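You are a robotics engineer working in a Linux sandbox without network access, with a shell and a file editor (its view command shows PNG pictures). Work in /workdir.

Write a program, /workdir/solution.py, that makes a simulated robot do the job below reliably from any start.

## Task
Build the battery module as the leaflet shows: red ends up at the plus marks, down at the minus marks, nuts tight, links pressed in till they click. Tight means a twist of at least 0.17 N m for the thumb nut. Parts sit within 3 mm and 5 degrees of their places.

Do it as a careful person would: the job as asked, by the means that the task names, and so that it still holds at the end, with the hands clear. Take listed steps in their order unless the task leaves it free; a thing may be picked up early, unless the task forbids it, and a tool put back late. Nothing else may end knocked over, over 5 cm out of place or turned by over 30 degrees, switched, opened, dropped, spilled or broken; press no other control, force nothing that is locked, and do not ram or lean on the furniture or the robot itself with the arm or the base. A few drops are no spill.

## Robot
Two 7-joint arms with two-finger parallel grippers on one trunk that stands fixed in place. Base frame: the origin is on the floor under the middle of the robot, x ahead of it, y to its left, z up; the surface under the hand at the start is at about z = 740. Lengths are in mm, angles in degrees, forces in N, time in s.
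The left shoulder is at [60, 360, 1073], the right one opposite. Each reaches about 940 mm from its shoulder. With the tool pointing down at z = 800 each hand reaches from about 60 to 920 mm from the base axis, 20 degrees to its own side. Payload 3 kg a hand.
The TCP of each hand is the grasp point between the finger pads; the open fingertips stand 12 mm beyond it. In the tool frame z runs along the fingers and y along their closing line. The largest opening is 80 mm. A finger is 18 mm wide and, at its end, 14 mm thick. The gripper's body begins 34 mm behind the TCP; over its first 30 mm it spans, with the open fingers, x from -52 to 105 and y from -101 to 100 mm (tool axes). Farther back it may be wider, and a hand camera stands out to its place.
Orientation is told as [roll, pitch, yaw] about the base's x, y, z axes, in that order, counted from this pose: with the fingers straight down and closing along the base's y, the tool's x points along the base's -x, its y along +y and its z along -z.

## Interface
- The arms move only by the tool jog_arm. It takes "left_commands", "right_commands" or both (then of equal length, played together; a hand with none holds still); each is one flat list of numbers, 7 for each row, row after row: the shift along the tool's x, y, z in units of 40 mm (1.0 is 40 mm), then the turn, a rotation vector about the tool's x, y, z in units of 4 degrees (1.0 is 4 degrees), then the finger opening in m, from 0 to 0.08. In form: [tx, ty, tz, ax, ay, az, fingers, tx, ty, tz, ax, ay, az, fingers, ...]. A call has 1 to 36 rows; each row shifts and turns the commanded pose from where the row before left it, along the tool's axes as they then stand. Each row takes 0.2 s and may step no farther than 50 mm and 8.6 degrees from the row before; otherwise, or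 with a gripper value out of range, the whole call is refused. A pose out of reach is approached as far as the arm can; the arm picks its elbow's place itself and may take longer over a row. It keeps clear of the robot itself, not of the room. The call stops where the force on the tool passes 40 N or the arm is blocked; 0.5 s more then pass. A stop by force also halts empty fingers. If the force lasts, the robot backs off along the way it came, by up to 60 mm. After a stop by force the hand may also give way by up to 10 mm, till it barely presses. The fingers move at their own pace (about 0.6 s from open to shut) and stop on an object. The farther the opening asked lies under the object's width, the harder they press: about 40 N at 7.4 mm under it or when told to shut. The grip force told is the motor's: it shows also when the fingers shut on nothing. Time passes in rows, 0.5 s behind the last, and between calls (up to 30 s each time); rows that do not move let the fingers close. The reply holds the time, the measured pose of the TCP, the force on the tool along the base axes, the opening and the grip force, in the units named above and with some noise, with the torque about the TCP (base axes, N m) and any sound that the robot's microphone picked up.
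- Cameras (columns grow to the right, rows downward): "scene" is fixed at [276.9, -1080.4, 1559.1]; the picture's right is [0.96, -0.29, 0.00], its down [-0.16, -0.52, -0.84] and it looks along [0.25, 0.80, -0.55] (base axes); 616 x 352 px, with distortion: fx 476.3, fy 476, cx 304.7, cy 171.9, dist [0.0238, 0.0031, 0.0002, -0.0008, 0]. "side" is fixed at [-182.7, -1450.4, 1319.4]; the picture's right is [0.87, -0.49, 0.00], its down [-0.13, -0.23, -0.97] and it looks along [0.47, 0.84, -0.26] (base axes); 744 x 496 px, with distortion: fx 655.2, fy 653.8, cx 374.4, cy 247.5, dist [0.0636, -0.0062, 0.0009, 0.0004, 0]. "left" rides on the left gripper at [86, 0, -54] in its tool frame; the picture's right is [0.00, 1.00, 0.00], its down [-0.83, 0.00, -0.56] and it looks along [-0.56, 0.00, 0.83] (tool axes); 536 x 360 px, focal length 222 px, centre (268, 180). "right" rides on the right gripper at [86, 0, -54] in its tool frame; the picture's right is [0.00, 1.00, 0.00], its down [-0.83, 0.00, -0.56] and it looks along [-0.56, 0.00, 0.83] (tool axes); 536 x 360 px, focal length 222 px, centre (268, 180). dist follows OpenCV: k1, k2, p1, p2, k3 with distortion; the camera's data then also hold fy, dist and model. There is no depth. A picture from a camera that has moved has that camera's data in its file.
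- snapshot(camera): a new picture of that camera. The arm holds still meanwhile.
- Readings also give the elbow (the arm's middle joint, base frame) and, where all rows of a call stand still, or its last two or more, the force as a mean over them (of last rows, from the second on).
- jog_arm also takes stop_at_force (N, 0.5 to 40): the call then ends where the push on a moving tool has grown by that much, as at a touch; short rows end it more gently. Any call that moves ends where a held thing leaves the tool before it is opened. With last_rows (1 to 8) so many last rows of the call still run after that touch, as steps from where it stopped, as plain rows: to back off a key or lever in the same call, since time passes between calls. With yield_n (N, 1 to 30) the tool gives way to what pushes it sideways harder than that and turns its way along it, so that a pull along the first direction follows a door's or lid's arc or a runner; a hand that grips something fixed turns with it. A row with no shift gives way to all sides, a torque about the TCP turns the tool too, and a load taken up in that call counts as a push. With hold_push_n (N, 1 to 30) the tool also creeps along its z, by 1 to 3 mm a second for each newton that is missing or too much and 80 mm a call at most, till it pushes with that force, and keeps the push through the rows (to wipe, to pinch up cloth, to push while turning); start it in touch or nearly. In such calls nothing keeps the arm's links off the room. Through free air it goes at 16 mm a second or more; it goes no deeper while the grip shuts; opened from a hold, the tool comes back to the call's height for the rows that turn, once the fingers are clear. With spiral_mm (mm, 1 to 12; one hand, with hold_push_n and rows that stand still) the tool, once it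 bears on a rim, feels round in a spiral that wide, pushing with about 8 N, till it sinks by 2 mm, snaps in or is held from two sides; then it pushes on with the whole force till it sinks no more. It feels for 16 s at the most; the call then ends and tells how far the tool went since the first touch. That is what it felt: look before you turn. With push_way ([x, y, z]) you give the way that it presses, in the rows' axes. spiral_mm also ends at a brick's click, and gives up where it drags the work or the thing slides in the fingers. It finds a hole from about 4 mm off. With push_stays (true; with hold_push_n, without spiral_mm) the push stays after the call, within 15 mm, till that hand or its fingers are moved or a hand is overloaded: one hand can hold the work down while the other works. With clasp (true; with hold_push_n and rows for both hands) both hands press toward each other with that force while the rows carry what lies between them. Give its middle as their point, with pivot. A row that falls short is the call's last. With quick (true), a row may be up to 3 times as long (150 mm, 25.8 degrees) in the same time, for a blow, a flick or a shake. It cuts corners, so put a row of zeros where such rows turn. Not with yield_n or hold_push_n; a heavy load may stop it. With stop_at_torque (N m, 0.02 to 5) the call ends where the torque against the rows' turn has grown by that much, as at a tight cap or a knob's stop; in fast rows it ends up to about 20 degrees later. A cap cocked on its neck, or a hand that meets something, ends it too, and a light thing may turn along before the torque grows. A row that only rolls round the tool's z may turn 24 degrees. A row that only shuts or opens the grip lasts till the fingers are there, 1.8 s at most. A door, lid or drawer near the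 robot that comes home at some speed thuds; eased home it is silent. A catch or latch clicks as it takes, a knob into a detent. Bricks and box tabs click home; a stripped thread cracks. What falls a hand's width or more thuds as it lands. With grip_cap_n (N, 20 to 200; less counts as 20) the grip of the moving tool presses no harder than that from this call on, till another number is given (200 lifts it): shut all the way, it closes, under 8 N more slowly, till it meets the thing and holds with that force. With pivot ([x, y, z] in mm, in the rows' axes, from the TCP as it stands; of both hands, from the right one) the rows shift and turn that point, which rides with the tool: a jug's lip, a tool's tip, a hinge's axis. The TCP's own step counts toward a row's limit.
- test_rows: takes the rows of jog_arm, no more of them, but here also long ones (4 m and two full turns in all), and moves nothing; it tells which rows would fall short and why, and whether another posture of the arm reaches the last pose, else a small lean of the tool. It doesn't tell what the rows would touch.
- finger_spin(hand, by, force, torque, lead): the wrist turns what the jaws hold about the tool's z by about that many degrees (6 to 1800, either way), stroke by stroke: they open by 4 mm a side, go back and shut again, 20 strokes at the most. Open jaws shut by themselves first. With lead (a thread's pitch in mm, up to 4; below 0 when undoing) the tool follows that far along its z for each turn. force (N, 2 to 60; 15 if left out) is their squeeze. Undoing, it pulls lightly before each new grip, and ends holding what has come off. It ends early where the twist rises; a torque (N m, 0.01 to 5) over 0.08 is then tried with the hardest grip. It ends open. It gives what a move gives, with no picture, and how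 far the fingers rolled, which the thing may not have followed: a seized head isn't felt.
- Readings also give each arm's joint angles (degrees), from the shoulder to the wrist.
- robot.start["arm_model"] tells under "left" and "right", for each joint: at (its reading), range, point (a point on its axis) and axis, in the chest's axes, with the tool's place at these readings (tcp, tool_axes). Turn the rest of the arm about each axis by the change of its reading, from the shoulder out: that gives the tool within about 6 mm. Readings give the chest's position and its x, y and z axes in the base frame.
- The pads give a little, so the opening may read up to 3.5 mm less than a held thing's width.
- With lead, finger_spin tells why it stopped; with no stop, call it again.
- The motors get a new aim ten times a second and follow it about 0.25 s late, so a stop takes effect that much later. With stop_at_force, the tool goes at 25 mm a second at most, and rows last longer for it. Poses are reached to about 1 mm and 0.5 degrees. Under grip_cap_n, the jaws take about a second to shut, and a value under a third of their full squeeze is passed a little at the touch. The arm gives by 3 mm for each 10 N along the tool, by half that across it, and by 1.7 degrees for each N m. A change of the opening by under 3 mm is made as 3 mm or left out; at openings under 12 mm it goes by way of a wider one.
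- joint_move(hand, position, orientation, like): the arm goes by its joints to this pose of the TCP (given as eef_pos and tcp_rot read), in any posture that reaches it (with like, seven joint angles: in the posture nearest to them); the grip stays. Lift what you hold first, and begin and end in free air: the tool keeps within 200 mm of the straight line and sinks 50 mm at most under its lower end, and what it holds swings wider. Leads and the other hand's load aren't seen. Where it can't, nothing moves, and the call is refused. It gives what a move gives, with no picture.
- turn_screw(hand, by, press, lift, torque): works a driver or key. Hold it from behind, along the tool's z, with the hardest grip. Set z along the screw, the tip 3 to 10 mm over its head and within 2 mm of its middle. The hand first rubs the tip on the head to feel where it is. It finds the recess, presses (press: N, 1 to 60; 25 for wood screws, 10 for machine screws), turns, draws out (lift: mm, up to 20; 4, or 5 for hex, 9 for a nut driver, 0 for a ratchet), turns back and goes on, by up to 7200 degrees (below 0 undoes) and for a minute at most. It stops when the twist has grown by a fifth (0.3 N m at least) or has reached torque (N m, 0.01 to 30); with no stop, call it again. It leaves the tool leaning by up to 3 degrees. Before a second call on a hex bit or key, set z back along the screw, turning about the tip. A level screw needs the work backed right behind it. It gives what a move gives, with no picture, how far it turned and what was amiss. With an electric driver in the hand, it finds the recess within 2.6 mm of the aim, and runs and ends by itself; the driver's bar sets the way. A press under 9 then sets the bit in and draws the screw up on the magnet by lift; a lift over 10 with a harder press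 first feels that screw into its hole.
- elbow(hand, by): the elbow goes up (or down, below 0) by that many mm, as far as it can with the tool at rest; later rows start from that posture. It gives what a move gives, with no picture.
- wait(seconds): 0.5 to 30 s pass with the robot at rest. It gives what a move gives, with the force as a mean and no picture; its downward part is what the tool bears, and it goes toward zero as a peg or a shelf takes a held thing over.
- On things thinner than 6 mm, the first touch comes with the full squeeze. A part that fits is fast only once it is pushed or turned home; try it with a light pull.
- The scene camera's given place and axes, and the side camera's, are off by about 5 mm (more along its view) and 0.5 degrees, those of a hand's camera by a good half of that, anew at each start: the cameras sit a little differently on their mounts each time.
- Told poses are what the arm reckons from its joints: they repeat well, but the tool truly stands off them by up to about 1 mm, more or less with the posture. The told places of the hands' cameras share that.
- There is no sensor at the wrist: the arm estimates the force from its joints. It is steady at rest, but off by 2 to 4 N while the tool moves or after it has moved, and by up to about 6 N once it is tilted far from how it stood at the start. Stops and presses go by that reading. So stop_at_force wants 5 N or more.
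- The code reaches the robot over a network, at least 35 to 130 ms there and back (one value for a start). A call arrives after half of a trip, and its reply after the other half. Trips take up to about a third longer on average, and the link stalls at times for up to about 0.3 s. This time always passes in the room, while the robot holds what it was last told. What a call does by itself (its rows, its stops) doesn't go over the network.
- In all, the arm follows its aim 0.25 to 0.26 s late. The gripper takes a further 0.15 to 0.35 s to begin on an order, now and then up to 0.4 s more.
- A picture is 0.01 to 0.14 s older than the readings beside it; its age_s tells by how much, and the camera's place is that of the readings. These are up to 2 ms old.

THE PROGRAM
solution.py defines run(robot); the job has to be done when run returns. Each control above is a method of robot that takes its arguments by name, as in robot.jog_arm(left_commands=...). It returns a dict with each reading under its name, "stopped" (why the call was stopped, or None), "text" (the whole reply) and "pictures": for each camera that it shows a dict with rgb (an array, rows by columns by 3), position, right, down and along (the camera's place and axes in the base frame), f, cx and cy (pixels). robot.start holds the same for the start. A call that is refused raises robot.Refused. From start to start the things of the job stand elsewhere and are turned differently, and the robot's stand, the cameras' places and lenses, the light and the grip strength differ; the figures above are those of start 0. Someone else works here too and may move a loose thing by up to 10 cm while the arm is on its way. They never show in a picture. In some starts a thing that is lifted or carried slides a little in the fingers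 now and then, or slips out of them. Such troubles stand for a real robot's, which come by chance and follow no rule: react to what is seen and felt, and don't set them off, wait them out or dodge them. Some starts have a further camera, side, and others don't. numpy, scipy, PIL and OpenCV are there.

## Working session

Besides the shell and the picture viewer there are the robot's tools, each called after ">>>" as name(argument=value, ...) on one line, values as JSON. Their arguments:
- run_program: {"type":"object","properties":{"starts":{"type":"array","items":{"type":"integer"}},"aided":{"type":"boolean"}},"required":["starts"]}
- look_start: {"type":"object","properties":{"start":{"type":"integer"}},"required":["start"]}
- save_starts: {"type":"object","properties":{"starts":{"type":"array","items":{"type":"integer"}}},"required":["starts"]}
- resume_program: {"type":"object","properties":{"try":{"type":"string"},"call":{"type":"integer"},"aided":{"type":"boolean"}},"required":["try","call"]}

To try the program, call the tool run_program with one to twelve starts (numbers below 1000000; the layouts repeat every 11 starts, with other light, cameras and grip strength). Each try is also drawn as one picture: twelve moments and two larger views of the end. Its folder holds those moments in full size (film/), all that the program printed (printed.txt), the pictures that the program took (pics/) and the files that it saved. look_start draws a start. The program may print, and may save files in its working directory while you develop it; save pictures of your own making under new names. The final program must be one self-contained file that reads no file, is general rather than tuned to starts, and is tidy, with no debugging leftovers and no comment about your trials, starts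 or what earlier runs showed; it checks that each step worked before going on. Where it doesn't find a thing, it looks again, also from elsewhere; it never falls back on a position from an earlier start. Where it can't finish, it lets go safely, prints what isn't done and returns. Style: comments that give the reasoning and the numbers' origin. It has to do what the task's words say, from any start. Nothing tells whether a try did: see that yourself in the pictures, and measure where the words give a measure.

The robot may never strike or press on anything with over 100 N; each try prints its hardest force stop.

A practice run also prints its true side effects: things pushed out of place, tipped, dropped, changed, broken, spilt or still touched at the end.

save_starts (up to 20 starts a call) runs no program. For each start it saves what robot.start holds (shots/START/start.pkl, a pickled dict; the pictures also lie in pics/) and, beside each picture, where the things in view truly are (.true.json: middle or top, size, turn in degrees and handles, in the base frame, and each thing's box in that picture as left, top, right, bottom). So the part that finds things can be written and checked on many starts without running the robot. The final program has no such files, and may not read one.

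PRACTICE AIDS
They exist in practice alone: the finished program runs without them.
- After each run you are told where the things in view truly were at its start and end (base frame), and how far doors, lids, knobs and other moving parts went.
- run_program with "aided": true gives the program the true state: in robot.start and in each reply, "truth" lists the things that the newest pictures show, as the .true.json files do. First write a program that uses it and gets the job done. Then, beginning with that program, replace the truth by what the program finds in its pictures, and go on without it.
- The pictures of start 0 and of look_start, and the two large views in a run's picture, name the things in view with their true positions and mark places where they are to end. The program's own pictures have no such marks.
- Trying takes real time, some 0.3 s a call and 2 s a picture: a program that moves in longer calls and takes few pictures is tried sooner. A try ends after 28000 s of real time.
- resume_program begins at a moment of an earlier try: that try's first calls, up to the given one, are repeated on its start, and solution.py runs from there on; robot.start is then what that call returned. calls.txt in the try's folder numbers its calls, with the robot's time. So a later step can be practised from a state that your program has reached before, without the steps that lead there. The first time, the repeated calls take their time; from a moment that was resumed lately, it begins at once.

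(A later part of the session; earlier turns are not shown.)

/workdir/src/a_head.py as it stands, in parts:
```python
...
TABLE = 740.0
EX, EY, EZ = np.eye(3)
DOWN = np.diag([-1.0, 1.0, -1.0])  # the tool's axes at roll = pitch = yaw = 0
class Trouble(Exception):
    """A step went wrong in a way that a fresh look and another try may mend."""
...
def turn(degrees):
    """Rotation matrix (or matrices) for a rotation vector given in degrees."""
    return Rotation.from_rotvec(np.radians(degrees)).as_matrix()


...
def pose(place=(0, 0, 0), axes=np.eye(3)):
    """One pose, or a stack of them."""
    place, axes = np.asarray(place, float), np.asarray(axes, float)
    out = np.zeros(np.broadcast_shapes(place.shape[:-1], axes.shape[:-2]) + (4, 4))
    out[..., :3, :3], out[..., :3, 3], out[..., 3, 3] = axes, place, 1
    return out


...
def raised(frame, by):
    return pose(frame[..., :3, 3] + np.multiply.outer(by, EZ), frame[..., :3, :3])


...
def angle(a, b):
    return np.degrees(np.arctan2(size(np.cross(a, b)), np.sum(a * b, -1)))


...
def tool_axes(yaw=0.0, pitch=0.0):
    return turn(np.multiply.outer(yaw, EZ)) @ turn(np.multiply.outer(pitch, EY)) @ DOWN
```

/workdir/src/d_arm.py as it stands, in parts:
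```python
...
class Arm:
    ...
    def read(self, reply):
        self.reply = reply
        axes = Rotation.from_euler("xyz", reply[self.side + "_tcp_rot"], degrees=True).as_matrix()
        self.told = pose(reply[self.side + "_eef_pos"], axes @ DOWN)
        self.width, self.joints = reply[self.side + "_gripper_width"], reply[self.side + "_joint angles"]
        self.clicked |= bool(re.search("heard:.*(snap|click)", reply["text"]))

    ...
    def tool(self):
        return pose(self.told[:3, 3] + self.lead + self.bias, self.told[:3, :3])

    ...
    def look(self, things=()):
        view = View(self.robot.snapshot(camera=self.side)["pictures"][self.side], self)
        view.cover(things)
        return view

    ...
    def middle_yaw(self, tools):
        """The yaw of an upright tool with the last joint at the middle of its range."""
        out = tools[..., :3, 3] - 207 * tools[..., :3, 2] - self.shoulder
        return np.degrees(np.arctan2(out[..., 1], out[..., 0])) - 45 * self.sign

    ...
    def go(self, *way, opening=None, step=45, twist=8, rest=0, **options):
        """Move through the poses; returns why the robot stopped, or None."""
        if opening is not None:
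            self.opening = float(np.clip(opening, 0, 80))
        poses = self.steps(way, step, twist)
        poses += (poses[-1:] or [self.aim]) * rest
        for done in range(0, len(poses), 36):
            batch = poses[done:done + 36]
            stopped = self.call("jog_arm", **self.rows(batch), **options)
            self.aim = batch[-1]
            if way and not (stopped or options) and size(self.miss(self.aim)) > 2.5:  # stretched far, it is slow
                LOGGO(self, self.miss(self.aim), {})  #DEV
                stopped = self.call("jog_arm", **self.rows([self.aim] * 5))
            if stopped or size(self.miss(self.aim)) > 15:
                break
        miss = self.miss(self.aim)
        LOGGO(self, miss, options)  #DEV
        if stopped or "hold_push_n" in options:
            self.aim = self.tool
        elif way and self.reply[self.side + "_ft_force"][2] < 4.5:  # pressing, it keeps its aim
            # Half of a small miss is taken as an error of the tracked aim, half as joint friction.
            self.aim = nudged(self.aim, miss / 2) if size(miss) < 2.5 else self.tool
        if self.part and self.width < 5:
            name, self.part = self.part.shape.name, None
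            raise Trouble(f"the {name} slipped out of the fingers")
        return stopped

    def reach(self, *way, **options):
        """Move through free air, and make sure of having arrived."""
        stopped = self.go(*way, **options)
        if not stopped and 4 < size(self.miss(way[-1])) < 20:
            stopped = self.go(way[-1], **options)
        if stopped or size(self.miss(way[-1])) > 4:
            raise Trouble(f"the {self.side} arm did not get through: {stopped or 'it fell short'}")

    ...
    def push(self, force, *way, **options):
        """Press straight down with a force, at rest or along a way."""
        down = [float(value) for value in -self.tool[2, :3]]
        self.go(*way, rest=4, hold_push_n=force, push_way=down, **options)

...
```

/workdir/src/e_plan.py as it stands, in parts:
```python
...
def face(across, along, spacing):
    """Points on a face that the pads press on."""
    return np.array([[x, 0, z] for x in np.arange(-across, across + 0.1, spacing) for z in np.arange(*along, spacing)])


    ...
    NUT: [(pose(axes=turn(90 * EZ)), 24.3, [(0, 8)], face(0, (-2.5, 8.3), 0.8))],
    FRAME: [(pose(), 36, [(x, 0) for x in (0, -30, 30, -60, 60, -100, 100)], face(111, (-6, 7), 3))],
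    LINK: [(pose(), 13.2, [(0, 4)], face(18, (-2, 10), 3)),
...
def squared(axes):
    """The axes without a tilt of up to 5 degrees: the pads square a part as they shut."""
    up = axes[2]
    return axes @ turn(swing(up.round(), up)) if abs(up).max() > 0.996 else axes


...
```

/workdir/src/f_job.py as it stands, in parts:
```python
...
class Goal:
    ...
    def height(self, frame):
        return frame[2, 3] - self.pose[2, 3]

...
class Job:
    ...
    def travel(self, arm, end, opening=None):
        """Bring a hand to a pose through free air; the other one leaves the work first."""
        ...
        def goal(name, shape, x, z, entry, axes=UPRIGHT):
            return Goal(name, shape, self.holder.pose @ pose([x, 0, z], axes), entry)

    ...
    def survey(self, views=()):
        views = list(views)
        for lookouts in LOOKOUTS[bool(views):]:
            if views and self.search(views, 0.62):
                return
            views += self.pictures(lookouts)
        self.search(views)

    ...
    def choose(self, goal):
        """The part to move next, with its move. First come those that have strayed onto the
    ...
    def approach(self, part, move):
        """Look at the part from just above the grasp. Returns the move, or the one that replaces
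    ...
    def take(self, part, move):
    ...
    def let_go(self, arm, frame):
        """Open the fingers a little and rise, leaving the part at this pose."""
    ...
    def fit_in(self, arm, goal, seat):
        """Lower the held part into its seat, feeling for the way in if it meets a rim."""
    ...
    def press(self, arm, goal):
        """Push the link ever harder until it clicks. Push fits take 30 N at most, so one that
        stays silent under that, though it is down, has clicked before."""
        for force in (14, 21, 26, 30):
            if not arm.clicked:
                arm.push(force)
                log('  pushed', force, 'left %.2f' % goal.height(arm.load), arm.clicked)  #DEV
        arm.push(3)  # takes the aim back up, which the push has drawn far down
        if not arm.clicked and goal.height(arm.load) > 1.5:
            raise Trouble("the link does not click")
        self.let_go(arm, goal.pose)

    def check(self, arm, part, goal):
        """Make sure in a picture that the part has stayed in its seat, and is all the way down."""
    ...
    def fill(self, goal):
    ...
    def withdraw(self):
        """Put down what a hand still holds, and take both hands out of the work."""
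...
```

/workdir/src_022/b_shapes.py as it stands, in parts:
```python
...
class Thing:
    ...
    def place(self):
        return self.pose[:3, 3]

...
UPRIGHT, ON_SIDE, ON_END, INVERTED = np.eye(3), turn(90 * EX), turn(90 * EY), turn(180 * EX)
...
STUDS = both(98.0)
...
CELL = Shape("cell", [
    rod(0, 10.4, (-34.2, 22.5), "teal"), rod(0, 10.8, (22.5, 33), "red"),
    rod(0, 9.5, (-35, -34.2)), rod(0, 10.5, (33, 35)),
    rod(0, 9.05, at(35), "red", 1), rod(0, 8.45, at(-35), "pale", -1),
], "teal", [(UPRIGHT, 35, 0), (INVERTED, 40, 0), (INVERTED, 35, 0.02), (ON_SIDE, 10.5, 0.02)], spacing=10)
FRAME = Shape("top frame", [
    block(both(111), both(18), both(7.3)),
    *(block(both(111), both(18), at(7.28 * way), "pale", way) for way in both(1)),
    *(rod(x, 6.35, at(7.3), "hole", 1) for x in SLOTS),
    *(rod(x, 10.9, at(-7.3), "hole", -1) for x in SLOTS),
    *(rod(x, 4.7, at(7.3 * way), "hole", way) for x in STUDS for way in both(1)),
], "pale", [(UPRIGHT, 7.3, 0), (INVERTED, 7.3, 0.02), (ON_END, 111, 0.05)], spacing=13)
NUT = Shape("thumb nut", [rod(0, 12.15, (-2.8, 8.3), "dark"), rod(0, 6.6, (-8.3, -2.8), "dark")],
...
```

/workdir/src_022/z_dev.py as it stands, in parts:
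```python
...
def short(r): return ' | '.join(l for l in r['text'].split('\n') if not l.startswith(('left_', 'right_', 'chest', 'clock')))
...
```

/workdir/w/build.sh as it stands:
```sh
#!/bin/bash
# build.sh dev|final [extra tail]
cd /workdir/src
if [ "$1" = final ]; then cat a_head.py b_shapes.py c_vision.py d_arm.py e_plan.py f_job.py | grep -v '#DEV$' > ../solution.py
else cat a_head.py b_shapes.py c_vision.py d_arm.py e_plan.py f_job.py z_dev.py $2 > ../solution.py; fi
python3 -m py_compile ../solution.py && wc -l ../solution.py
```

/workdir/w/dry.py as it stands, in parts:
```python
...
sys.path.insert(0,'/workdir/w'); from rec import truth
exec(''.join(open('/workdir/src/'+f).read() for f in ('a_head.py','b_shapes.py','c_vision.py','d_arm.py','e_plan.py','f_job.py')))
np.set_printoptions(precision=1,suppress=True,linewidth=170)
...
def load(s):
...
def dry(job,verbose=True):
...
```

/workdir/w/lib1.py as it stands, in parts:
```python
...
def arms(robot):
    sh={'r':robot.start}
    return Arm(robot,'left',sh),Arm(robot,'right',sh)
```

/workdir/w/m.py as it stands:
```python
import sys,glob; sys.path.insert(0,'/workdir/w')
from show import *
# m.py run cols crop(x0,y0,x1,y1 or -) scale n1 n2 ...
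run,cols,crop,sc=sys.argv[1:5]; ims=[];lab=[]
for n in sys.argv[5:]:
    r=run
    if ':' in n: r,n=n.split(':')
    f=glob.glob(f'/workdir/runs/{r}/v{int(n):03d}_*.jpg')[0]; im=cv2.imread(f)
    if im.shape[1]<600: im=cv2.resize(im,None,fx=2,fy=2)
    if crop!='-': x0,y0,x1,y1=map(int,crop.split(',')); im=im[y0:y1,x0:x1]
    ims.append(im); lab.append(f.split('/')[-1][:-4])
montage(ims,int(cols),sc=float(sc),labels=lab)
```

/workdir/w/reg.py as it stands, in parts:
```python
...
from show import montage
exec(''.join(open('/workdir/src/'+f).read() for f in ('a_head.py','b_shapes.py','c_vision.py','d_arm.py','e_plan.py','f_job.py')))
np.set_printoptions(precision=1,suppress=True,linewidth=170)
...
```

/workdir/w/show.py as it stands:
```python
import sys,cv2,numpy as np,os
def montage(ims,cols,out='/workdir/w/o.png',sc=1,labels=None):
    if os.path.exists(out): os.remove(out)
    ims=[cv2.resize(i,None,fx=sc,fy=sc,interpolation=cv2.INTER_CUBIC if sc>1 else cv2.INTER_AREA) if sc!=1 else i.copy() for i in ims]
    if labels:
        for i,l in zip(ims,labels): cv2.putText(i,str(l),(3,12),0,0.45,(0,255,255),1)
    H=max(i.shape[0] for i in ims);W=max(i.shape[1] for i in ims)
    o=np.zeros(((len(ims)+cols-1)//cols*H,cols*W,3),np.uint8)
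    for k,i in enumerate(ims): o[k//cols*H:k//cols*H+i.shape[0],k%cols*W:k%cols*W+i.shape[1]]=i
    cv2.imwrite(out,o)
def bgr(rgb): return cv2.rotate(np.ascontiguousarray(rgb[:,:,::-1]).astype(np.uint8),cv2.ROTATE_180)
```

```bash
cd /workdir; grep -E "fit_in link|spiral link|pushed|check#.*link" runs/025_start5[5-8]/log.txt runs/025_start4*/log.txt | sed 's/runs.025_start//; s/.log.txt//' | cut -c1-110; python3 w/m.py 025_start57 2 - 0.8 82 83; tail -22 runs/025_start57/calls.txt | cut -c1-260
```

```text
56:1224.6   fit_in link 1-2 left 1.8 [-0.4   1.03] 
56:1225.9   pushed 14 left 1.50 False
56:1227.3   pushed 21 left 0.80 True
56:1232.3   check#79 link q 0.79 [668.3 102.1 835.9] tilt 2.2 yaw 89.8 moved [-0.7  0.2 -0.3]
56:1403.7   fit_in link 3-4 left 1.0 [ 0.24 -0.61] 
56:1405.0   pushed 14 left 0.80 False
56:1406.4   pushed 21 left 0.70 False
56:1407.7   pushed 26 left -0.30 True
56:1412.3   check#95 link q 0.81 [668.4  50.3 837.7] tilt 0.5 yaw 89.6 moved [-0.5  0.4  1.5]
56:1485.7   fit_in link 5-6 left 3.6 [ 0.08 -0.66] 
56:1491.7   spiral link 5-6 left 3.8 [-0.42 -0.96] left joints allow a turn about the tool's z of: [170.0, -20
56:1493.0   pushed 14 left 3.30 False
56:1494.4   pushed 21 left 2.30 True
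56:1499.4   check#99 link q 0.86 [668.6  -1.8 835.7] tilt 0.3 yaw 89.7 moved [-0.1  0.3 -0.5]
57:1188.1   fit_in link 1-2 left 1.1 [0.35 0.52] 
57:1189.5   pushed 14 left 0.90 False
57:1190.8   pushed 21 left -0.10 True
57:1195.6   check#76 link q 0.81 [721.2 102.2 838.4] tilt 0.3 yaw 89.9 moved [ 0.7 -0.4  2.2]
57:1269.1   fit_in link 3-4 left 0.9 [ 0.   -0.96] 
57:1270.5   pushed 14 left 0.40 False
57:1271.8   pushed 21 left -0.30 True
57:1276.5   check#80 link q 0.85 [721.2  50.3 836.2] tilt 0.6 yaw 90.0 moved [ 0.6 -0.3 -0. ]
57:1322.8   fit_in link 5-6 left 2.4 [-0.05  0.09] 
57:1338.2   spiral link 5-6 left 1.2 [-0.45  0.59] left joints allow a turn about the tool's z of: [170.0, -20
57:1339.6   pushed 14 left 0.40 False
57:1341.0   pushed 21 left 0.29 False
57:1342.3   pushed 26 left 0.29 False
57:1343.7   pushed 30 left 0.19 False
57:1348.9   check#83 link q 0.86 [721.2  -1.  838.1] tilt 0.2 yaw 89.8 moved [0.6 0.4 1.9]
58:1387.7   fit_in link 1-2 left 3.4 [-0.32 -0.46] 
58:1393.8   spiral link 1-2 left 0.9 [-0.52 -0.46] left joints allow a turn about the tool's z of: [160.0, -19
58:1395.2   pushed 14 left 0.60 False
58:1396.7   pushed 21 left -0.30 True
58:1401.9   check#94 link q 0.82 [768.8  52.4 839. ] tilt 0.3 yaw 90.0 moved [-1.   0.1  2.8]
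58:1489.1   fit_in link 3-4 left 0.7 [0.04 0.41] 
58:1490.5   pushed 14 left 0.50 False
58:1491.9   pushed 21 left 0.30 False
58:1493.3   pushed 26 left -0.30 True
58:1498.8   check#100 link q 0.84 [769.9   1.1 834.9] tilt 1.8 yaw 89.9 moved [ 0.1  0.8 -1.3]
58:1589.6   fit_in link 5-6 left 0.9 [-0.16  1.35] 
58:1591.0   pushed 14 left 0.60 False
58:1592.4   pushed 21 left -0.40 True
58:1597.9   check#104 link q 0.82 [769.7 -52.3 835. ] tilt 0.4 yaw 89.9 moved [-0.  -0.6 -1.2]
44:1287.3   fit_in link 1-2 left -0.7 [0.14 1.27] 
44:1292.1   check#89 link q 0.83 [720.  -46.3 835.8] tilt 1.9 yaw 90.2 moved [ 0.5  1.2 -0.4]
44:1365.2   fit_in link 3-4 left 1.0 [-0.14  0.96] 
44:1366.5   pushed 14 left 0.60 False
44:1367.9   pushed 21 left -0.40 True
44:1372.9   check#93 link q 0.82 [719.9 -98.6 835.6] tilt 1.3 yaw 89.9 moved [ 0.3  0.9 -0.6]
44:1516.8   fit_in link 5-6 left 0.7 [-0.02  0.98] 
44:1518.2   pushed 14 left 0.20 False
44:1519.5   pushed 21 left -1.00 True
44:1524.3   check#106 link q 0.82 [ 720.  -151.7  838.5] tilt 0.5 yaw 90.1 moved [ 0.3 -0.2  2.3]
45:1353.8   fit_in link 1-2 left 0.9 [ 0.21 -1.34] 
45:1355.2   pushed 14 left 0.70 False
45:1356.6   pushed 21 left -0.20 True
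45:1361.5   check#104 link q 0.86 [670.  102.8 836. ] tilt 0.4 yaw 90.0 moved [-0.   0.6 -0.2]
45:1452.7   fit_in link 3-4 left 3.1 [ 0.14 -0.28] 
45:1458.8   spiral link 3-4 left 3.2 [-0.66 -0.68] left joints allow a turn about the tool's z of: [170.0, -20
45:1460.2   pushed 14 left 2.70 False
45:1461.6   pushed 21 left 1.60 True
45:1466.4   check#108 link q 0.87 [669.9  50.2 836.7] tilt 0.4 yaw 89.8 moved [-0.1  0.   0.5]
45:1514.9   fit_in link 5-6 left 0.6 [-0.12 -1.23] 
45:1516.3   pushed 14 left 0.30 False
45:1517.7   pushed 21 left -0.40 True
45:1522.7   check#111 link q 0.83 [669.6  -1.8 835.7] tilt 1.0 yaw 89.8 moved [-0.3 -0.1 -0.5]
48:1029.3   fit_in link 1-2 left 0.7 [0.52 0.39] 
48:1030.7   pushed 14 left 0.40 False
48:1032.0   pushed 21 left -0.70 True
48:1036.9   check#64 link q 0.82 [669.7  52.5 837.2] tilt 0.2 yaw 90.4 moved [0.5 0.2 1. ]
48:1095.1   fit_in link 3-4 left 0.6 [-0.29 -1.18] 
48:1096.5   pushed 14 left 0.20 False
48:1097.9   pushed 21 left -0.40 True
48:1102.8   check#67 link q 0.82 [670.2   0.5 836.5] tilt 0.5 yaw 90.3 moved [1.  0.2 0.3]
48:1468.3   fit_in link 5-6 left 0.9 [ 0.1  -0.62] 
48:1469.7   pushed 14 left 0.70 False
48:1471.0   pushed 21 left -0.30 True
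48:1475.9   check#100 link q 0.86 [670.  -51.1 836.4] tilt 0.2 yaw 90.1 moved [0.6 0.6 0.2]
638 1310.8 s jog_arm
639 1312.1 s jog_arm
640 1313.5 s jog_arm
641 1314.3 s elbow
642 1318.3 s jog_arm
643 1319.3 s jog_arm
644 1320.2 s jog_arm
645 1321.2 s jog_arm
646 1322.8 s jog_arm
647 1338.2 s jog_arm
648 1339.6 s jog_arm
649 1341.0 s jog_arm
650 1342.3 s jog_arm
651 1343.7 s jog_arm
652 1345.0 s jog_arm
653 1347.0 s jog_arm
654 1347.9 s jog_arm
655 1348.9 s jog_arm
656 1348.9 s snapshot
657 1350.0 s elbow
658 1355.3 s jog_arm
659 1356.1 s joint_move
```

View /workdir/runs/025_start57/film.png

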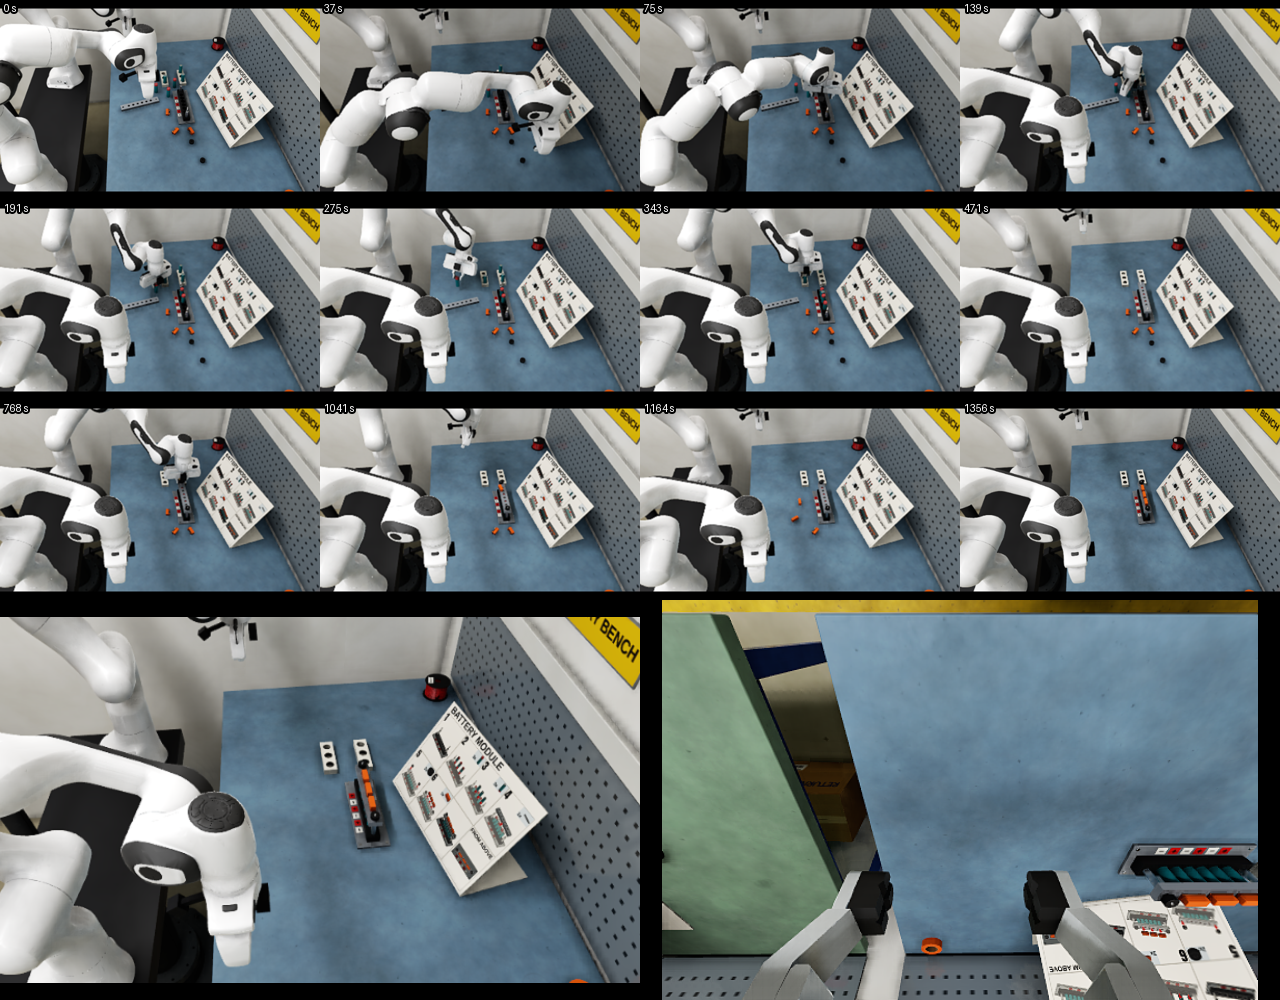

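```bash
cd /workdir; grep "^1338.2" runs/025_start57/log.txt | cut -c1-600; cat w/res.py
```

```text
1338.2     TEXT jog_arm left joints allow a turn about the tool's z of: [170.0, -200.0] | the left tool went since the first touch: [-0.3, 0.4, -0.9] | stopped in row 4 (left hand): it sank and bears again, or is held from two sides; the commanded pose is now the measured one
1338.2     go l [720.2  -0.2 849. ] [  1.  -4. -91.] miss [-0.4  0.5 -1.2 -0.5 -1.3 -1. ] w 14.3 F [-0. -1.  1.] j [-9, 52, -58] {'hold_push_n': 10, 'push_way': [0.05407881298477531, 0.0052283018901741855, 0.9985229826325998], 'spiral_mm': 4} stopped in row 4 (left hand): it sank and bears again, or is held from 
1338.2   spiral link 5-6 left 1.2 [-0.45  0.59] left joints allow a turn about the tool's z of: [170.0, -200.0] | the left tool went since the first touch: [-0.3, 0.4, -0.9] | stopped in row 4 (left hand): it sank and bears again, or is held from t
1338.2 MARK call 647
# res.py run call [tail.py]  -> builds solution.py for resume
import sys,pickle,base64,os,subprocess
run,call=sys.argv[1],int(sys.argv[2])
d=f'/workdir/runs/{run}/'
if os.path.exists(d+'states.pkl'):
    S=pickle.load(open(d+'states.pkl','rb')); st=S[call]
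else: st=pickle.load(open(d+'state.pkl','rb'))
t=f'\nRESUME=({call},{base64.b64encode(pickle.dumps(st))!r})\nLIMIT={call}+700\n'+(open(sys.argv[3]).read() if len(sys.argv)>3 else '')
open('/workdir/w/tail.py','w').write(t)
subprocess.run(['/workdir/w/build.sh','dev','/workdir/w/tail.py'])
```

```bash
cd /workdir; cat > w/x5.py <<'E'

def resumed(job):
    arm = job.arms[0]; goal = job.goals[0]
    def pull(tag):
        z = arm.tool[2, 3]
        s = arm.go(raised(arm.aim, 4), stop_at_force=6, step=1)
        print(tag, 'pull: rose %.2f' % (arm.tool[2, 3] - z), s, arm.reply['left_ft_force'], 'w', arm.width, short(arm.reply)[-80:])
        return s
    for force in (14, 21, 26, 30):
        arm.push(force); print(force, 'left %.2f' % goal.height(arm.load), arm.clicked, arm.reply['left_ft_force'], arm.reply['left_moment'])
    arm.push(3)
    print('left %.2f' % goal.height(arm.load))
    pull('first')
    arm.go(raised(arm.aim, -6), stop_at_force=8, step=1); print('down again: left %.2f' % goal.height(arm.load), arm.clicked)
    for force in (14, 21, 26, 30):
        arm.push(force); print(force, 'left %.2f' % goal.height(arm.load), arm.clicked, arm.reply['left_ft_force'], arm.reply['left_moment'])
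    arm.push(3)
    pull('second')
    job.let_go(arm, goal.pose)
    arm.reach(pose([600, -60, 900], tool_axes(0, 0)), opening=80)
    arm.look()
E
python3 w/res.py 025_start57 647 w/x5.py
```

```text
1843 ../solution.py
```

>>> resume_program(try="025_start57", call=647, aided=true)

```text
start 57: the program ran to its end; ended at 1362 s after 18 calls; force stops 0; side effects: none; picture: runs/026_start57/film.png
truly, at the start (base frame, mm): lithium cell middle [579.0, 183.0, 775.0], turned -20.0 degrees; lithium cell middle [647.0, 139.0, 775.0], turned -34.0 degrees; lithium cell middle [640.0, 243.0, 780.0], turned -90.0 degrees; lithium cell middle [750.0, 327.0, 780.0], turned -90.0 degrees; lithium cell middle [695.0, 213.0, 775.0], turned -22.0 degrees; lithium cell middle [750.0, 243.0, 780.0], turned -90.0 degrees; top frame middle [476.0, 92.0, 747.0], turned -168.0 degrees; thumb nut middle [752.0, -302.0, 748.0], turned 124.0 degrees; thumb nut middle [720.0, -195.0, 748.0], turned -142.0 degrees; cell link middle [628.0, 13.0, 748.0], turned -98.0 degrees; cell link middle [649.0, -118.0, 748.0], turned 46.0 degrees; cell link middle [729.0, -127.0, 748.0], turned 108.0 degrees
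truly, at the end (base frame, mm): 
14 left 0.50 False [-5.3, 2.0, 13.6] [0.28, 0.05, 0.19]
21 left 0.39 False [-7.9, 3.1, 20.3] [0.45, 0.15, 0.21]
26 left 0.39 False [-10.2, 2.8, 26.7] [0.57, 0.24, 0.23]
30 left 0.29 False [-11.4, 3.1, 29.7] [0.65, 0.28, 0.26]
left 1.30
first pull: rose 0.90 None [-1.0, -0.4, -2.1] w 14.0 left joints allow a turn about the tool's z of: [170.0, -200.0]
down again: left 1.30 False
14 left 0.50 False [-6.5, 0.8, 13.2] [0.08, -0.1, 0.16]
21 left 0.40 False [-9.3, 2.1, 20.4] [0.28, 0.01, 0.18]
26 left -0.70 True [-9.0, 1.0, 22.9] [0.32, 0.08, 0.19]
30 left -1.00 True [-9.7, 3.7, 29.4] [0.23, 0.15, 0.18]
second pull: rose 0.00 stopped in row 1 (left hand): the force on the tool changed by as much as was asked; the commanded pose now lies on the row's line, as far along as the tool got [-0.7, -1.1, 0.8] w 14.3 ked; the commanded pose now lies on the row's line, as far along as the tool got
```

```bash
cd /workdir; python3 - <<'E'
import sys; sys.path.insert(0,'w'); from sub import sub
sub('f_job.py','''        """Push the link ever harder until it clicks. Push fits take 30 N at most, so one that
        stays silent under that, though it is down, has clicked before."""''','''        """Push the link ever harder until it clicks; push fits take 30 N at most. A silent one
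        is either cocked in the fingers or has clicked at an earlier try: a light pull tells which."""''')
sub('f_job.py','''        if not arm.clicked and goal.height(arm.load) > 1.5:
            raise Trouble("the link does not click")''','''        if not arm.clicked and not arm.go(raised(arm.aim, 12), stop_at_force=9, step=1):
            raise Trouble("the link does not click")''')
sub('d_arm.py','''        if opening is not None:
            self.opening = float(np.clip(opening, 0, 80))
''','''        self.opening = float(np.clip(self.opening if opening is None else opening, 0, 80))
''')
E
cat > w/x5.py <<'E'

def resumed(job):
    arm = job.arms[0]; goal = job.goals[0]
    try: job.press(arm, goal)
    except Trouble as t: print('trouble', t, arm.tool[2, 3], arm.reply['left_ft_force'])
    job.withdraw(); job.survey(); job.fill(goal)
    print('filled; clicked', [a.clicked for a in job.arms])
    # pretend that the check had failed: the link is fast, but will be silent
    job.built.pop(); job.withdraw(); job.survey()
    part, move = job.choose(goal); move = job.approach(part, move); job.take(part, move); arm = move.arm
    job.fit_in(arm, goal, move.target)
    keep = job.let_go; job.let_go = lambda *a: print('taken as fast; clicked', arm.clicked)
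    job.press(arm, goal)
    for f in (12, 15, 18):
        z = arm.tool[2, 3]; s = arm.go(raised(arm.aim, 12), stop_at_force=f, step=1)
        print('pull', f, 'rose %.2f' % (arm.tool[2, 3] - z), bool(s), arm.reply[arm.side + '_ft_force'], 'w', arm.width, 'heard' in arm.reply['text'])
    job.let_go = keep; job.check(arm, job.let_go(arm, goal.pose), goal)
E
python3 w/res.py 025_start57 647 w/x5.py
```

```text
1838 ../solution.py
```

>>> resume_program(try="025_start57", call=647, aided=true)

```text
start 57: the program ran to its end; ended at 1516 s after 135 calls; force stops 0; side effects: none; picture: runs/027_start57/film.png
truly, at the start (base frame, mm): lithium cell middle [579.0, 183.0, 775.0], turned -20.0 degrees; lithium cell middle [647.0, 139.0, 775.0], turned -34.0 degrees; lithium cell middle [640.0, 243.0, 780.0], turned -90.0 degrees; lithium cell middle [750.0, 327.0, 780.0], turned -90.0 degrees; lithium cell middle [695.0, 213.0, 775.0], turned -22.0 degrees; lithium cell middle [750.0, 243.0, 780.0], turned -90.0 degrees; top frame middle [476.0, 92.0, 747.0], turned -168.0 degrees; thumb nut middle [752.0, -302.0, 748.0], turned 124.0 degrees; thumb nut middle [720.0, -195.0, 748.0], turned -142.0 degrees; cell link middle [628.0, 13.0, 748.0], turned -98.0 degrees; cell link middle [649.0, -118.0, 748.0], turned 46.0 degrees; cell link middle [729.0, -127.0, 748.0], turned 108.0 degrees
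truly, at the end (base frame, mm): 
trouble the link does not click 858.7241239780042 [-1.2, -0.7, -2.3]
filled; clicked [True, False]
taken as fast; clicked False
pull 12 rose 3.70 True [-3.3, 0.9, 2.7] w 14.3 True
pull 15 rose 8.60 False [-2.1, -0.4, -3.2] w 14.3 False
pull 18 rose 11.90 False [-1.7, -0.4, -2.1] w 14.3 False
```

```bash
cd /workdir; grep -v "cand\|found\|elbow" runs/027_start57/log.txt | tail -32 | cut -c1-330
```

```text
1489.0     go l [721.5  -1.2 892.5] [  0.  -3. -90.] miss [ 0.7  0.2  0.2  0.2 -0.1  0.1] w 29.2 F [-1.  1. -1.] j [-16, 59, -54]   
1489.0   close#19 link q 0.88 [721.    0.1 836.9] tilt 0.8 yaw 90.3 moved [ 0.2  1.5 -0.1]
1490.0     go l [721.5   0.5 892.7] [  0.  -3. -90.] miss [ 0.5  0.4  0.6  0.1 -0.1 -0. ] w 29.2 F [-0. -1. -1.] j [-16, 58, -54]   
1491.6     go l [721.4   0.8 867.7] [  0.  -3. -90.] miss [ 0.4  0.7  0.6 -0.3 -0.  -0. ] w 29.2 F [-1. -1.  0.] j [-16, 56, -54] {'stop_at_force': 10}  
1493.3     go l [721.1  -0.1 846.8] [  0.  -3. -90.] miss [ 0.1 -0.2 -0.3  0.1  0.   0.1] w 29.2 F [-2.  0. -0.] j [-17, 54, -54] {'stop_at_force': 10}  
1494.6     go l [720.7  -0.4 846.4] [ -0.  -3. -90.] miss [-0.3 -0.4 -0.6 -0.1  0.1  0. ] w 14.3 F [-1. -1. -1.] j [-17, 54, -54]   
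1495.6     go l [720.7  -0.4 846.4] [  0.  -3. -90.] miss [-0.3 -0.4  3.1 -0.  -0.   0. ] w 14.3 F [-3.  1.  4.] j [-17, 54, -54] {'stop_at_force': 8}  
1495.6   fit_in link 5-6 left 0.7 [0.05 1.46] 
1496.9     TEXT jog_arm left joints allow a turn about the tool's z of: [170.0, -190.0]
1496.9     go l [720.7  -0.4 846.4] [  0.  -3. -90.] miss [0. 0. 0. 0. 0. 0.] w 14.3 F [-7.  3. 14.] j [-17, 54, -54] {'hold_push_n': 14, 'push_way': [0.05233595624294382, -6.938893903907228e-18, 0.9986295347545737]}  
1496.9   pushed 14 left 0.70 False
1498.3     TEXT jog_arm left joints allow a turn about the tool's z of: [170.0, -190.0]
1498.3     go l [720.7  -0.4 846.4] [  0.  -3. -90.] miss [0. 0. 0. 0. 0. 0.] w 14.3 F [-10.   5.  20.] j [-17, 54, -54] {'hold_push_n': 21, 'push_way': [0.05233595624294382, -6.938893903907228e-18, 0.9986295347545737]}  
1498.3   pushed 21 left 0.70 False
1499.6     TEXT jog_arm left joints allow a turn about the tool's z of: [170.0, -190.0]
1499.6     go l [720.8  -0.4 846.4] [  0.  -3. -90.] miss [ 0.1  0.   0.   0.  -0.1  0. ] w 14.3 F [-13.   6.  26.] j [-17, 54, -54] {'hold_push_n': 26, 'push_way': [0.05233595624294382, -6.938893903907228e-18, 0.9986295347545737]}  
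1499.6   pushed 26 left 0.70 False
1501.0     TEXT jog_arm left joints allow a turn about the tool's z of: [170.0, -190.0]
1501.0     go l [720.8  -0.4 846.4] [  0.  -3. -90.] miss [ 0.   0.   0.   0.  -0.1  0. ] w 14.3 F [-15.   8.  29.] j [-17, 54, -54] {'hold_push_n': 30, 'push_way': [0.05233595624294382, -0.0017429364540309834, 0.9986280137551988]}  
1501.0   pushed 30 left 0.70 False
1502.3     TEXT jog_arm left joints allow a turn about the tool's z of: [170.0, -190.0]
1502.3     go l [720.7  -0.4 846.4] [  0.  -3. -90.] miss [-0.1  0.   0.  -0.   0.1 -0. ] w 14.3 F [-3.  0.  2.] j [-17, 54, -54] {'hold_push_n': 3, 'push_way': [0.05233595624294382, -0.0034858675987752656, 0.9986234507617073]}  
1504.4     go l [720.7  -0.4 846.4] [  0.  -3. -90.] miss [  0.   0. -12.   0.   0.   0.] w 14.3 F [-1.  0. -1.] j [-17, 54, -54] {'stop_at_force': 9} stopped in row 8 (left hand): the force on the tool changed by as much 
1506.3     go l [721.3  -0.2 850.1] [  0.  -3. -90.] miss [ 0.6  0.2 -8.3 -0.1 -0.  -0.1] w 14.3 F [-3.  1.  3.] j [-17, 54, -54] {'stop_at_force': 12} stopped in row 7 (left hand): the force on the tool changed by as much ['heard: pop']
1509.3     go l [721.4  -0.4 858.7] [  0.  -3. -90.] miss [ 0.1 -0.2 -3.4  0.1  0.1  0.1] w 14.3 F [-2. -0. -3.] j [-16, 56, -54] {'stop_at_force': 15}  
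1512.2     go l [720.9  -0.9 870.6] [  0.  -3. -90.] miss [-0.5 -0.5 -0.1  0.  -0.  -0. ] w 14.3 F [-2. -0. -2.] j [-16, 56, -54] {'stop_at_force': 18}  
1513.6     go l [721.   -0.9 870.5] [  0.  -3. -90.] miss [-0.1 -0.2 -0.2  0.  -0.  -0. ] w 23.2 F [-2. -0. -2.] j [-16, 56, -54]   
1514.5     go l [720.8  -1.3 890.2] [  0.  -3. -90.] miss [-0.3 -0.7 -0.5  0.  -0.  -0. ] w 23.2 F [-1.  0. -3.] j [-16, 58, -54]   
1515.5     go l [721.5  -1.  915.7] [  0.  -3. -90.] miss [ 0.5 -0.   0.3  0.  -0.  -0. ] w 23.2 F [-1. -2. -1.] j [-15, 61, -54]   
1515.5   check#20 link q 0.86 [721.2  -1.4 837.4] tilt 0.2 yaw 89.6 moved [ 0.6 -0.1  1.2]
1515.5 MARK call 782
1515.5 wall 319 cpu 9
```

```bash
cd /workdir; grep -E "finger_spin|spun|twist " runs/025_start58/log.txt | cut -c1-330
```

```text
 832.8     TEXT finger_spin fingers rolled: 750.0 | strokes: 6
 832.8   spun [769.49 -97.61 849.72] -15.900698143220268
 886.1     TEXT finger_spin fingers rolled: 750.0 | strokes: 5
 886.1   spun [769.89 -97.61 847.92] -46.499738199947615
 945.2     TEXT finger_spin fingers rolled: 680.0 | strokes: 6 | stopped: the twist at the wrist rose to the torque asked for
 945.2   spun [769.99 -97.51 846.42] 41.60000000000002
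 950.5   twist True 1.9 34.9
 955.1   twist True 0.4 35.6
 959.5   twist True 1.2 34.5
1049.5     TEXT finger_spin fingers rolled: 750.0 | strokes: 6
1049.5   spun [769.44  98.24 849.56] -120.09755649872957
1102.8     TEXT finger_spin fingers rolled: 750.0 | strokes: 6
1102.8   spun [769.84  98.84 847.06] -150.29947639630655
1162.4     TEXT finger_spin fingers rolled: 675.0 | strokes: 6 | stopped: the twist at the wrist rose to the torque asked for
1162.4   spun [769.34  98.44 845.36] -53.101570814270346
1168.5   twist True 18.8 35.7
1173.8   twist True 7.3 35.3
1178.2   twist True 0.3 35.2
```

```bash
cd /workdir; python3 - <<'E'
import sys; sys.path.insert(0,'w'); from sub import sub
sub('f_job.py','''        is either cocked in the fingers or has clicked at an earlier try: a light pull tells which."""''','''        is either cocked in the fingers or was fast before. A pull tells which; it is kept
        under the 12 N at which a link pops out."""''')
sub('f_job.py','''        if not arm.clicked and not arm.go(raised(arm.aim, 12), stop_at_force=9, step=1):
            raise Trouble("the link does not click")''','''        if not arm.clicked:
            held = arm.go(raised(arm.aim, 12), stop_at_force=8, step=1)
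            if not held or "pop" in arm.reply["text"]:
                raise Trouble("the link does not click")''')
E
cat > w/x5.py <<'E'

def resumed(job):
    arm = job.arms[0]; goal = job.goals[0]
    job.let_go(arm, goal.pose)
    for x in STUDS:
        top = (job.holder.pose @ pose([x, 0, 98.8 + 8.5]))[:3, 3]
        start = pose(top, tool_axes(arm.middle_yaw(pose(top, DOWN))))
        job.travel(arm, raised(start, 40), 36)
        for torque in (0.2, 0.2, 0.24, 0.28, 0.32, 0.36, 0.2, 0.2):
            arm.reach(start, stop_at_force=10); arm.go(opening=0, rest=2)
            s = arm.go(start @ pose(axes=turn(-20 * EZ)), twist=1, stop_at_torque=torque)
            print('undo', x, torque, bool(s), 'turned %.1f' % angle(arm.tool[:3, 0], start[:3, 0]), arm.reply['left_moment'])
            arm.go(opening=36, rest=2)
        arm.reach(raised(arm.aim, 40))
E
python3 w/res.py 025_start57 647 w/x5.py
```

```text
1838 ../solution.py
```

>>> resume_program(try="025_start57", call=647, aided=true)

```text
start 57: the program ran to its end; ended at 1464 s after 75 calls; force stops 0; side effects: none; picture: runs/028_start57/film.png
truly, at the start (base frame, mm): lithium cell middle [579.0, 183.0, 775.0], turned -20.0 degrees; lithium cell middle [647.0, 139.0, 775.0], turned -34.0 degrees; lithium cell middle [640.0, 243.0, 780.0], turned -90.0 degrees; lithium cell middle [750.0, 327.0, 780.0], turned -90.0 degrees; lithium cell middle [695.0, 213.0, 775.0], turned -22.0 degrees; lithium cell middle [750.0, 243.0, 780.0], turned -90.0 degrees; top frame middle [476.0, 92.0, 747.0], turned -168.0 degrees; thumb nut middle [752.0, -302.0, 748.0], turned 124.0 degrees; thumb nut middle [720.0, -195.0, 748.0], turned -142.0 degrees; cell link middle [628.0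, 13.0, 748.0], turned -98.0 degrees; cell link middle [649.0, -118.0, 748.0], turned 46.0 degrees; cell link middle [729.0, -127.0, 748.0], turned 108.0 degrees
truly, at the end (base frame, mm): 
undo -98.0 0.2 True turned 0.9 [-0.03, -0.41, 0.12]
undo -98.0 0.2 True turned 0.3 [-0.05, -0.45, 0.21]
undo -98.0 0.24 True turned 0.6 [-0.07, -0.36, 0.1]
undo -98.0 0.28 True turned 0.7 [0.12, -0.3, 0.02]
undo -98.0 0.32 False turned 19.6 [-0.28, 0.09, -0.02]
undo -98.0 0.36 False turned 19.8 [0.11, -0.15, 0.03]
undo -98.0 0.2 False turned 20.1 [0.08, -0.05, 0.04]
undo -98.0 0.2 False turned 20.1 [-0.05, -0.11, 0.12]
undo 98.0 0.2 True turned 0.5 [0.16, -0.1, 0.26]
undo 98.0 0.2 True turned 0.2 [0.2, -0.04, 0.27]
undo 98.0 0.24 True turned 0.4 [0.09, -0.23, 0.2]
undo 98.0 0.28 True turned 0.6 [0.06, -0.08, 0.32]
undo 98.0 0.32 False turned 19.4 [0.15, 0.06, -0.13]
undo 98.0 0.36 False turned 20.0 [-0.04, -0.12, -0.01]
undo 98.0 0.2 True turned 8.5 [-0.02, 0.03, -0.1]
undo 98.0 0.2 False turned 19.6 [-0.01, -0.14, 0.02]
```

```bash
cd /workdir; python3 - <<'E'
import sys; sys.path.insert(0,'w'); from sub import sub
sub('b_shapes.py','''[(UPRIGHT, 7.3, 0), (INVERTED, 7.3, 0.02), (ON_END, 111, 0.05)]''','''[(UPRIGHT, 7.3, 0), (INVERTED, 7.3, 0.02), (ON_SIDE, 18, 0.06), (ON_END, 111, 0.06)]''')
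sub('e_plan.py','''    FRAME: [(pose(), 36, [(x, 0) for x in (0, -30, 30, -60, 60, -100, 100)], face(111, (-6, 7), 3))],''','''    FRAME: [(pose(), 36, [(x, 0) for x in (0, -30, 30, -60, 60, -100, 100)], face(111, (-6, 7), 3)),
            (pose(axes=turn(90 * EX)), 14.6, [(x, 0) for x in (0, -26, 26, -52, 52)], face(111, (-16, 17), 3))],''')
E
cat > w/t10.py <<'E'
import sys; ARGS=sys.argv[1:]; sys.argv=['x','a','b']
exec(open('/workdir/w/dry.py').read().split("if __name__")[0])
for s in map(int,ARGS):
    job=load(s)
    for g in job.goals[:6]:
        p=next(p for p in job.loose if p.shape is CELL); job.loose.remove(p); p.pose=g.pose; job.built.append(p)
    job.goals=job.goals[6:7]
    f=next(p for p in job.loose if p.shape is FRAME); f.pose=pose([*f.place[:2],TABLE+18],squared(f.pose[:3,:3])@ON_SIDE)
    print('==',s); dry(job)
E
export OMP_NUM_THREADS=1 OPENBLAS_NUM_THREADS=1; python3 w/t10.py 0 1 2 3 4 5 6 7 8 9 10; awk 'length>120{print FILENAME": "FNR": "length}' src/[a-f]_*.py
```

```text
== 0
top frame  r [535. -29. 758.] l15^ y40 o16 -> tab top frame [470. -60. 851.] l75v y120 z891/16 0.3+0.1s
top frame  l [462. -65. 851.] l69^ y-150 o16 -> tab top frame [470. -20. 757.] l21v y-150 z883/14 0.2+0.1s
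top frame  r [470. -20. 754.] l0 y30 o16 -> SEAT [ 721. -100.  830.] l0 y90 z876/14 0.1+0.1s
== 1
top frame  l [498. 159. 758.] l15v y-187 o16 -> tab top frame [420. 449. 877.] l75^ y-90 z917/30 0.7+0.1s
top frame  l [429. 449. 851.] l69^ y0 o16 -> tab top frame [420. 449. 757.] l21v y-120 z884/20 0.2+0.1s
top frame  l [420. 449. 754.] l0 y-120 o16 -> SEAT [671.  50. 830.] l0 y-90 z876/33 0.1+0.1s
== 2
top frame  l [476.  91. 758.] l15^ y12 o16 -> tab top frame [470. 130. 851.] l75v y-180 z891/27 0.3+0.1s
top frame  l [470. 121. 851.] l69^ y-90 o16 -> tab top frame [470. 130. 757.] l21v y-150 z884/16 0.2+0.1s
top frame  l [470. 130. 754.] l0 y-150 o16 -> SEAT [719.  50. 830.] l0 y-90 z876/18 0.1+0.1s
== 3
top frame  l [558.  83. 758.] l15^ y-103 o16 -> tab top frame [521.  80. 851.] l75v y-150 z891/14 0.3+0.1s
top frame  r [526.  71. 851.] l57v y120 o16 -> tab top frame [481.  40. 757.] l33^ y-30 z886/23 0.2+0.1s
top frame  r [507.  25. 756.] l15v y150 o16 -> SEAT [770. -30. 832.] l15v y90 z933/19 0.1+0.1s
== 4
top frame  l [500. -53. 758.] l15^ y-128 o16 -> tab top frame [419.   0. 851.] l75v y-120 z891/13 0.4+0.1s
top frame  r [428.  -5. 851.] l69^ y-30 o16 -> tab top frame [419.   0. 757.] l21v y150 z884/26 0.2+0.1s
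top frame  r [419.   0. 754.] l0 y150 o16 -> SEAT [669.  -0. 830.] l0 y90 z876/15 0.1+0.1s
== 5
top frame  l [607.  11. 758.] l15^ y-47 o16 -> tab top frame [520.  50. 851.] l75v y-120 z891/16 0.4+0.1s
top frame  r [528.  45. 851.] l69^ y-30 o16 -> tab top frame [520.  50. 757.] l21v y120 z884/23 0.2+0.1s
top frame  l [505.  76. 754.] l0 y-60 o16 -> SEAT [770.  79. 830.] l0 y-90 z876/17 0.1+0.1s
== 6
   !! top frame no top frame can be taken
== 7
top frame  l [463. -92. 758.] l15^ y-83 o16 -> tab top frame [420. -59. 851.] l75v y-150 z891/15 0.3+0.1s
top frame  r [424. -67. 851.] l75^ y-60 o16 -> tab top frame [420. -19. 756.] l15v y180 z883/34 0.2+0.1s
top frame  r [420. -19. 754.] l0 y180 o16 -> SEAT [670. -99. 830.] l0 y90 z876/18 0.1+0.1s
== 8
top frame  r [599.  80. 758.] l15^ y110 o16 -> tab top frame [520.  80. 851.] l75v y120 z891/13 0.4+0.1s
top frame  l [512.  75. 911.] l48v y30 o16 -> tab top frame [580.  80. 757.] l42^ y0 z945/14 0.2+0.1s
top frame  l [490.  80. 754.] l0 y0 o16 -> SEAT [770.  31. 830.] l0 y-90 z876/24 0.1+0.1s
== 9
top frame  l [486. -19. 758.] l15^ y-76 o16 -> tab top frame [420.  41. 851.] l75v y-180 z891/18 0.3+0.1s
top frame  l [420.  32. 851.] l69^ y-90 o16 -> tab top frame [420.  41. 757.] l21v y-180 z884/18 0.2+0.1s
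top frame  l [420.  41. 754.] l0 y-180 o16 -> SEAT [669.   1. 830.] l0 y-90 z876/23 0.1+0.1s
== 10
top frame  l [509.  87. 758.] l15^ y-42 o16 -> tab top frame [520. 130. 851.] l75v y-150 z891/19 0.3+0.1s
top frame  l [524. 122. 851.] l69^ y-60 o16 -> tab top frame [520. 130. 757.] l21v y-150 z884/18 0.2+0.1s
top frame  l [546. 145. 755.] l6v y-150 o16 -> SEAT [770.  80. 831.] l6v y-90 z900/17 0.1+0.1s
src/c_vision.py: 461: 143
src/d_arm.py: 72: 124
src/d_arm.py: 107: 124
src/e_plan.py: 158: 121
src/f_job.py: 374: 133
src/f_job.py: 439: 125
```

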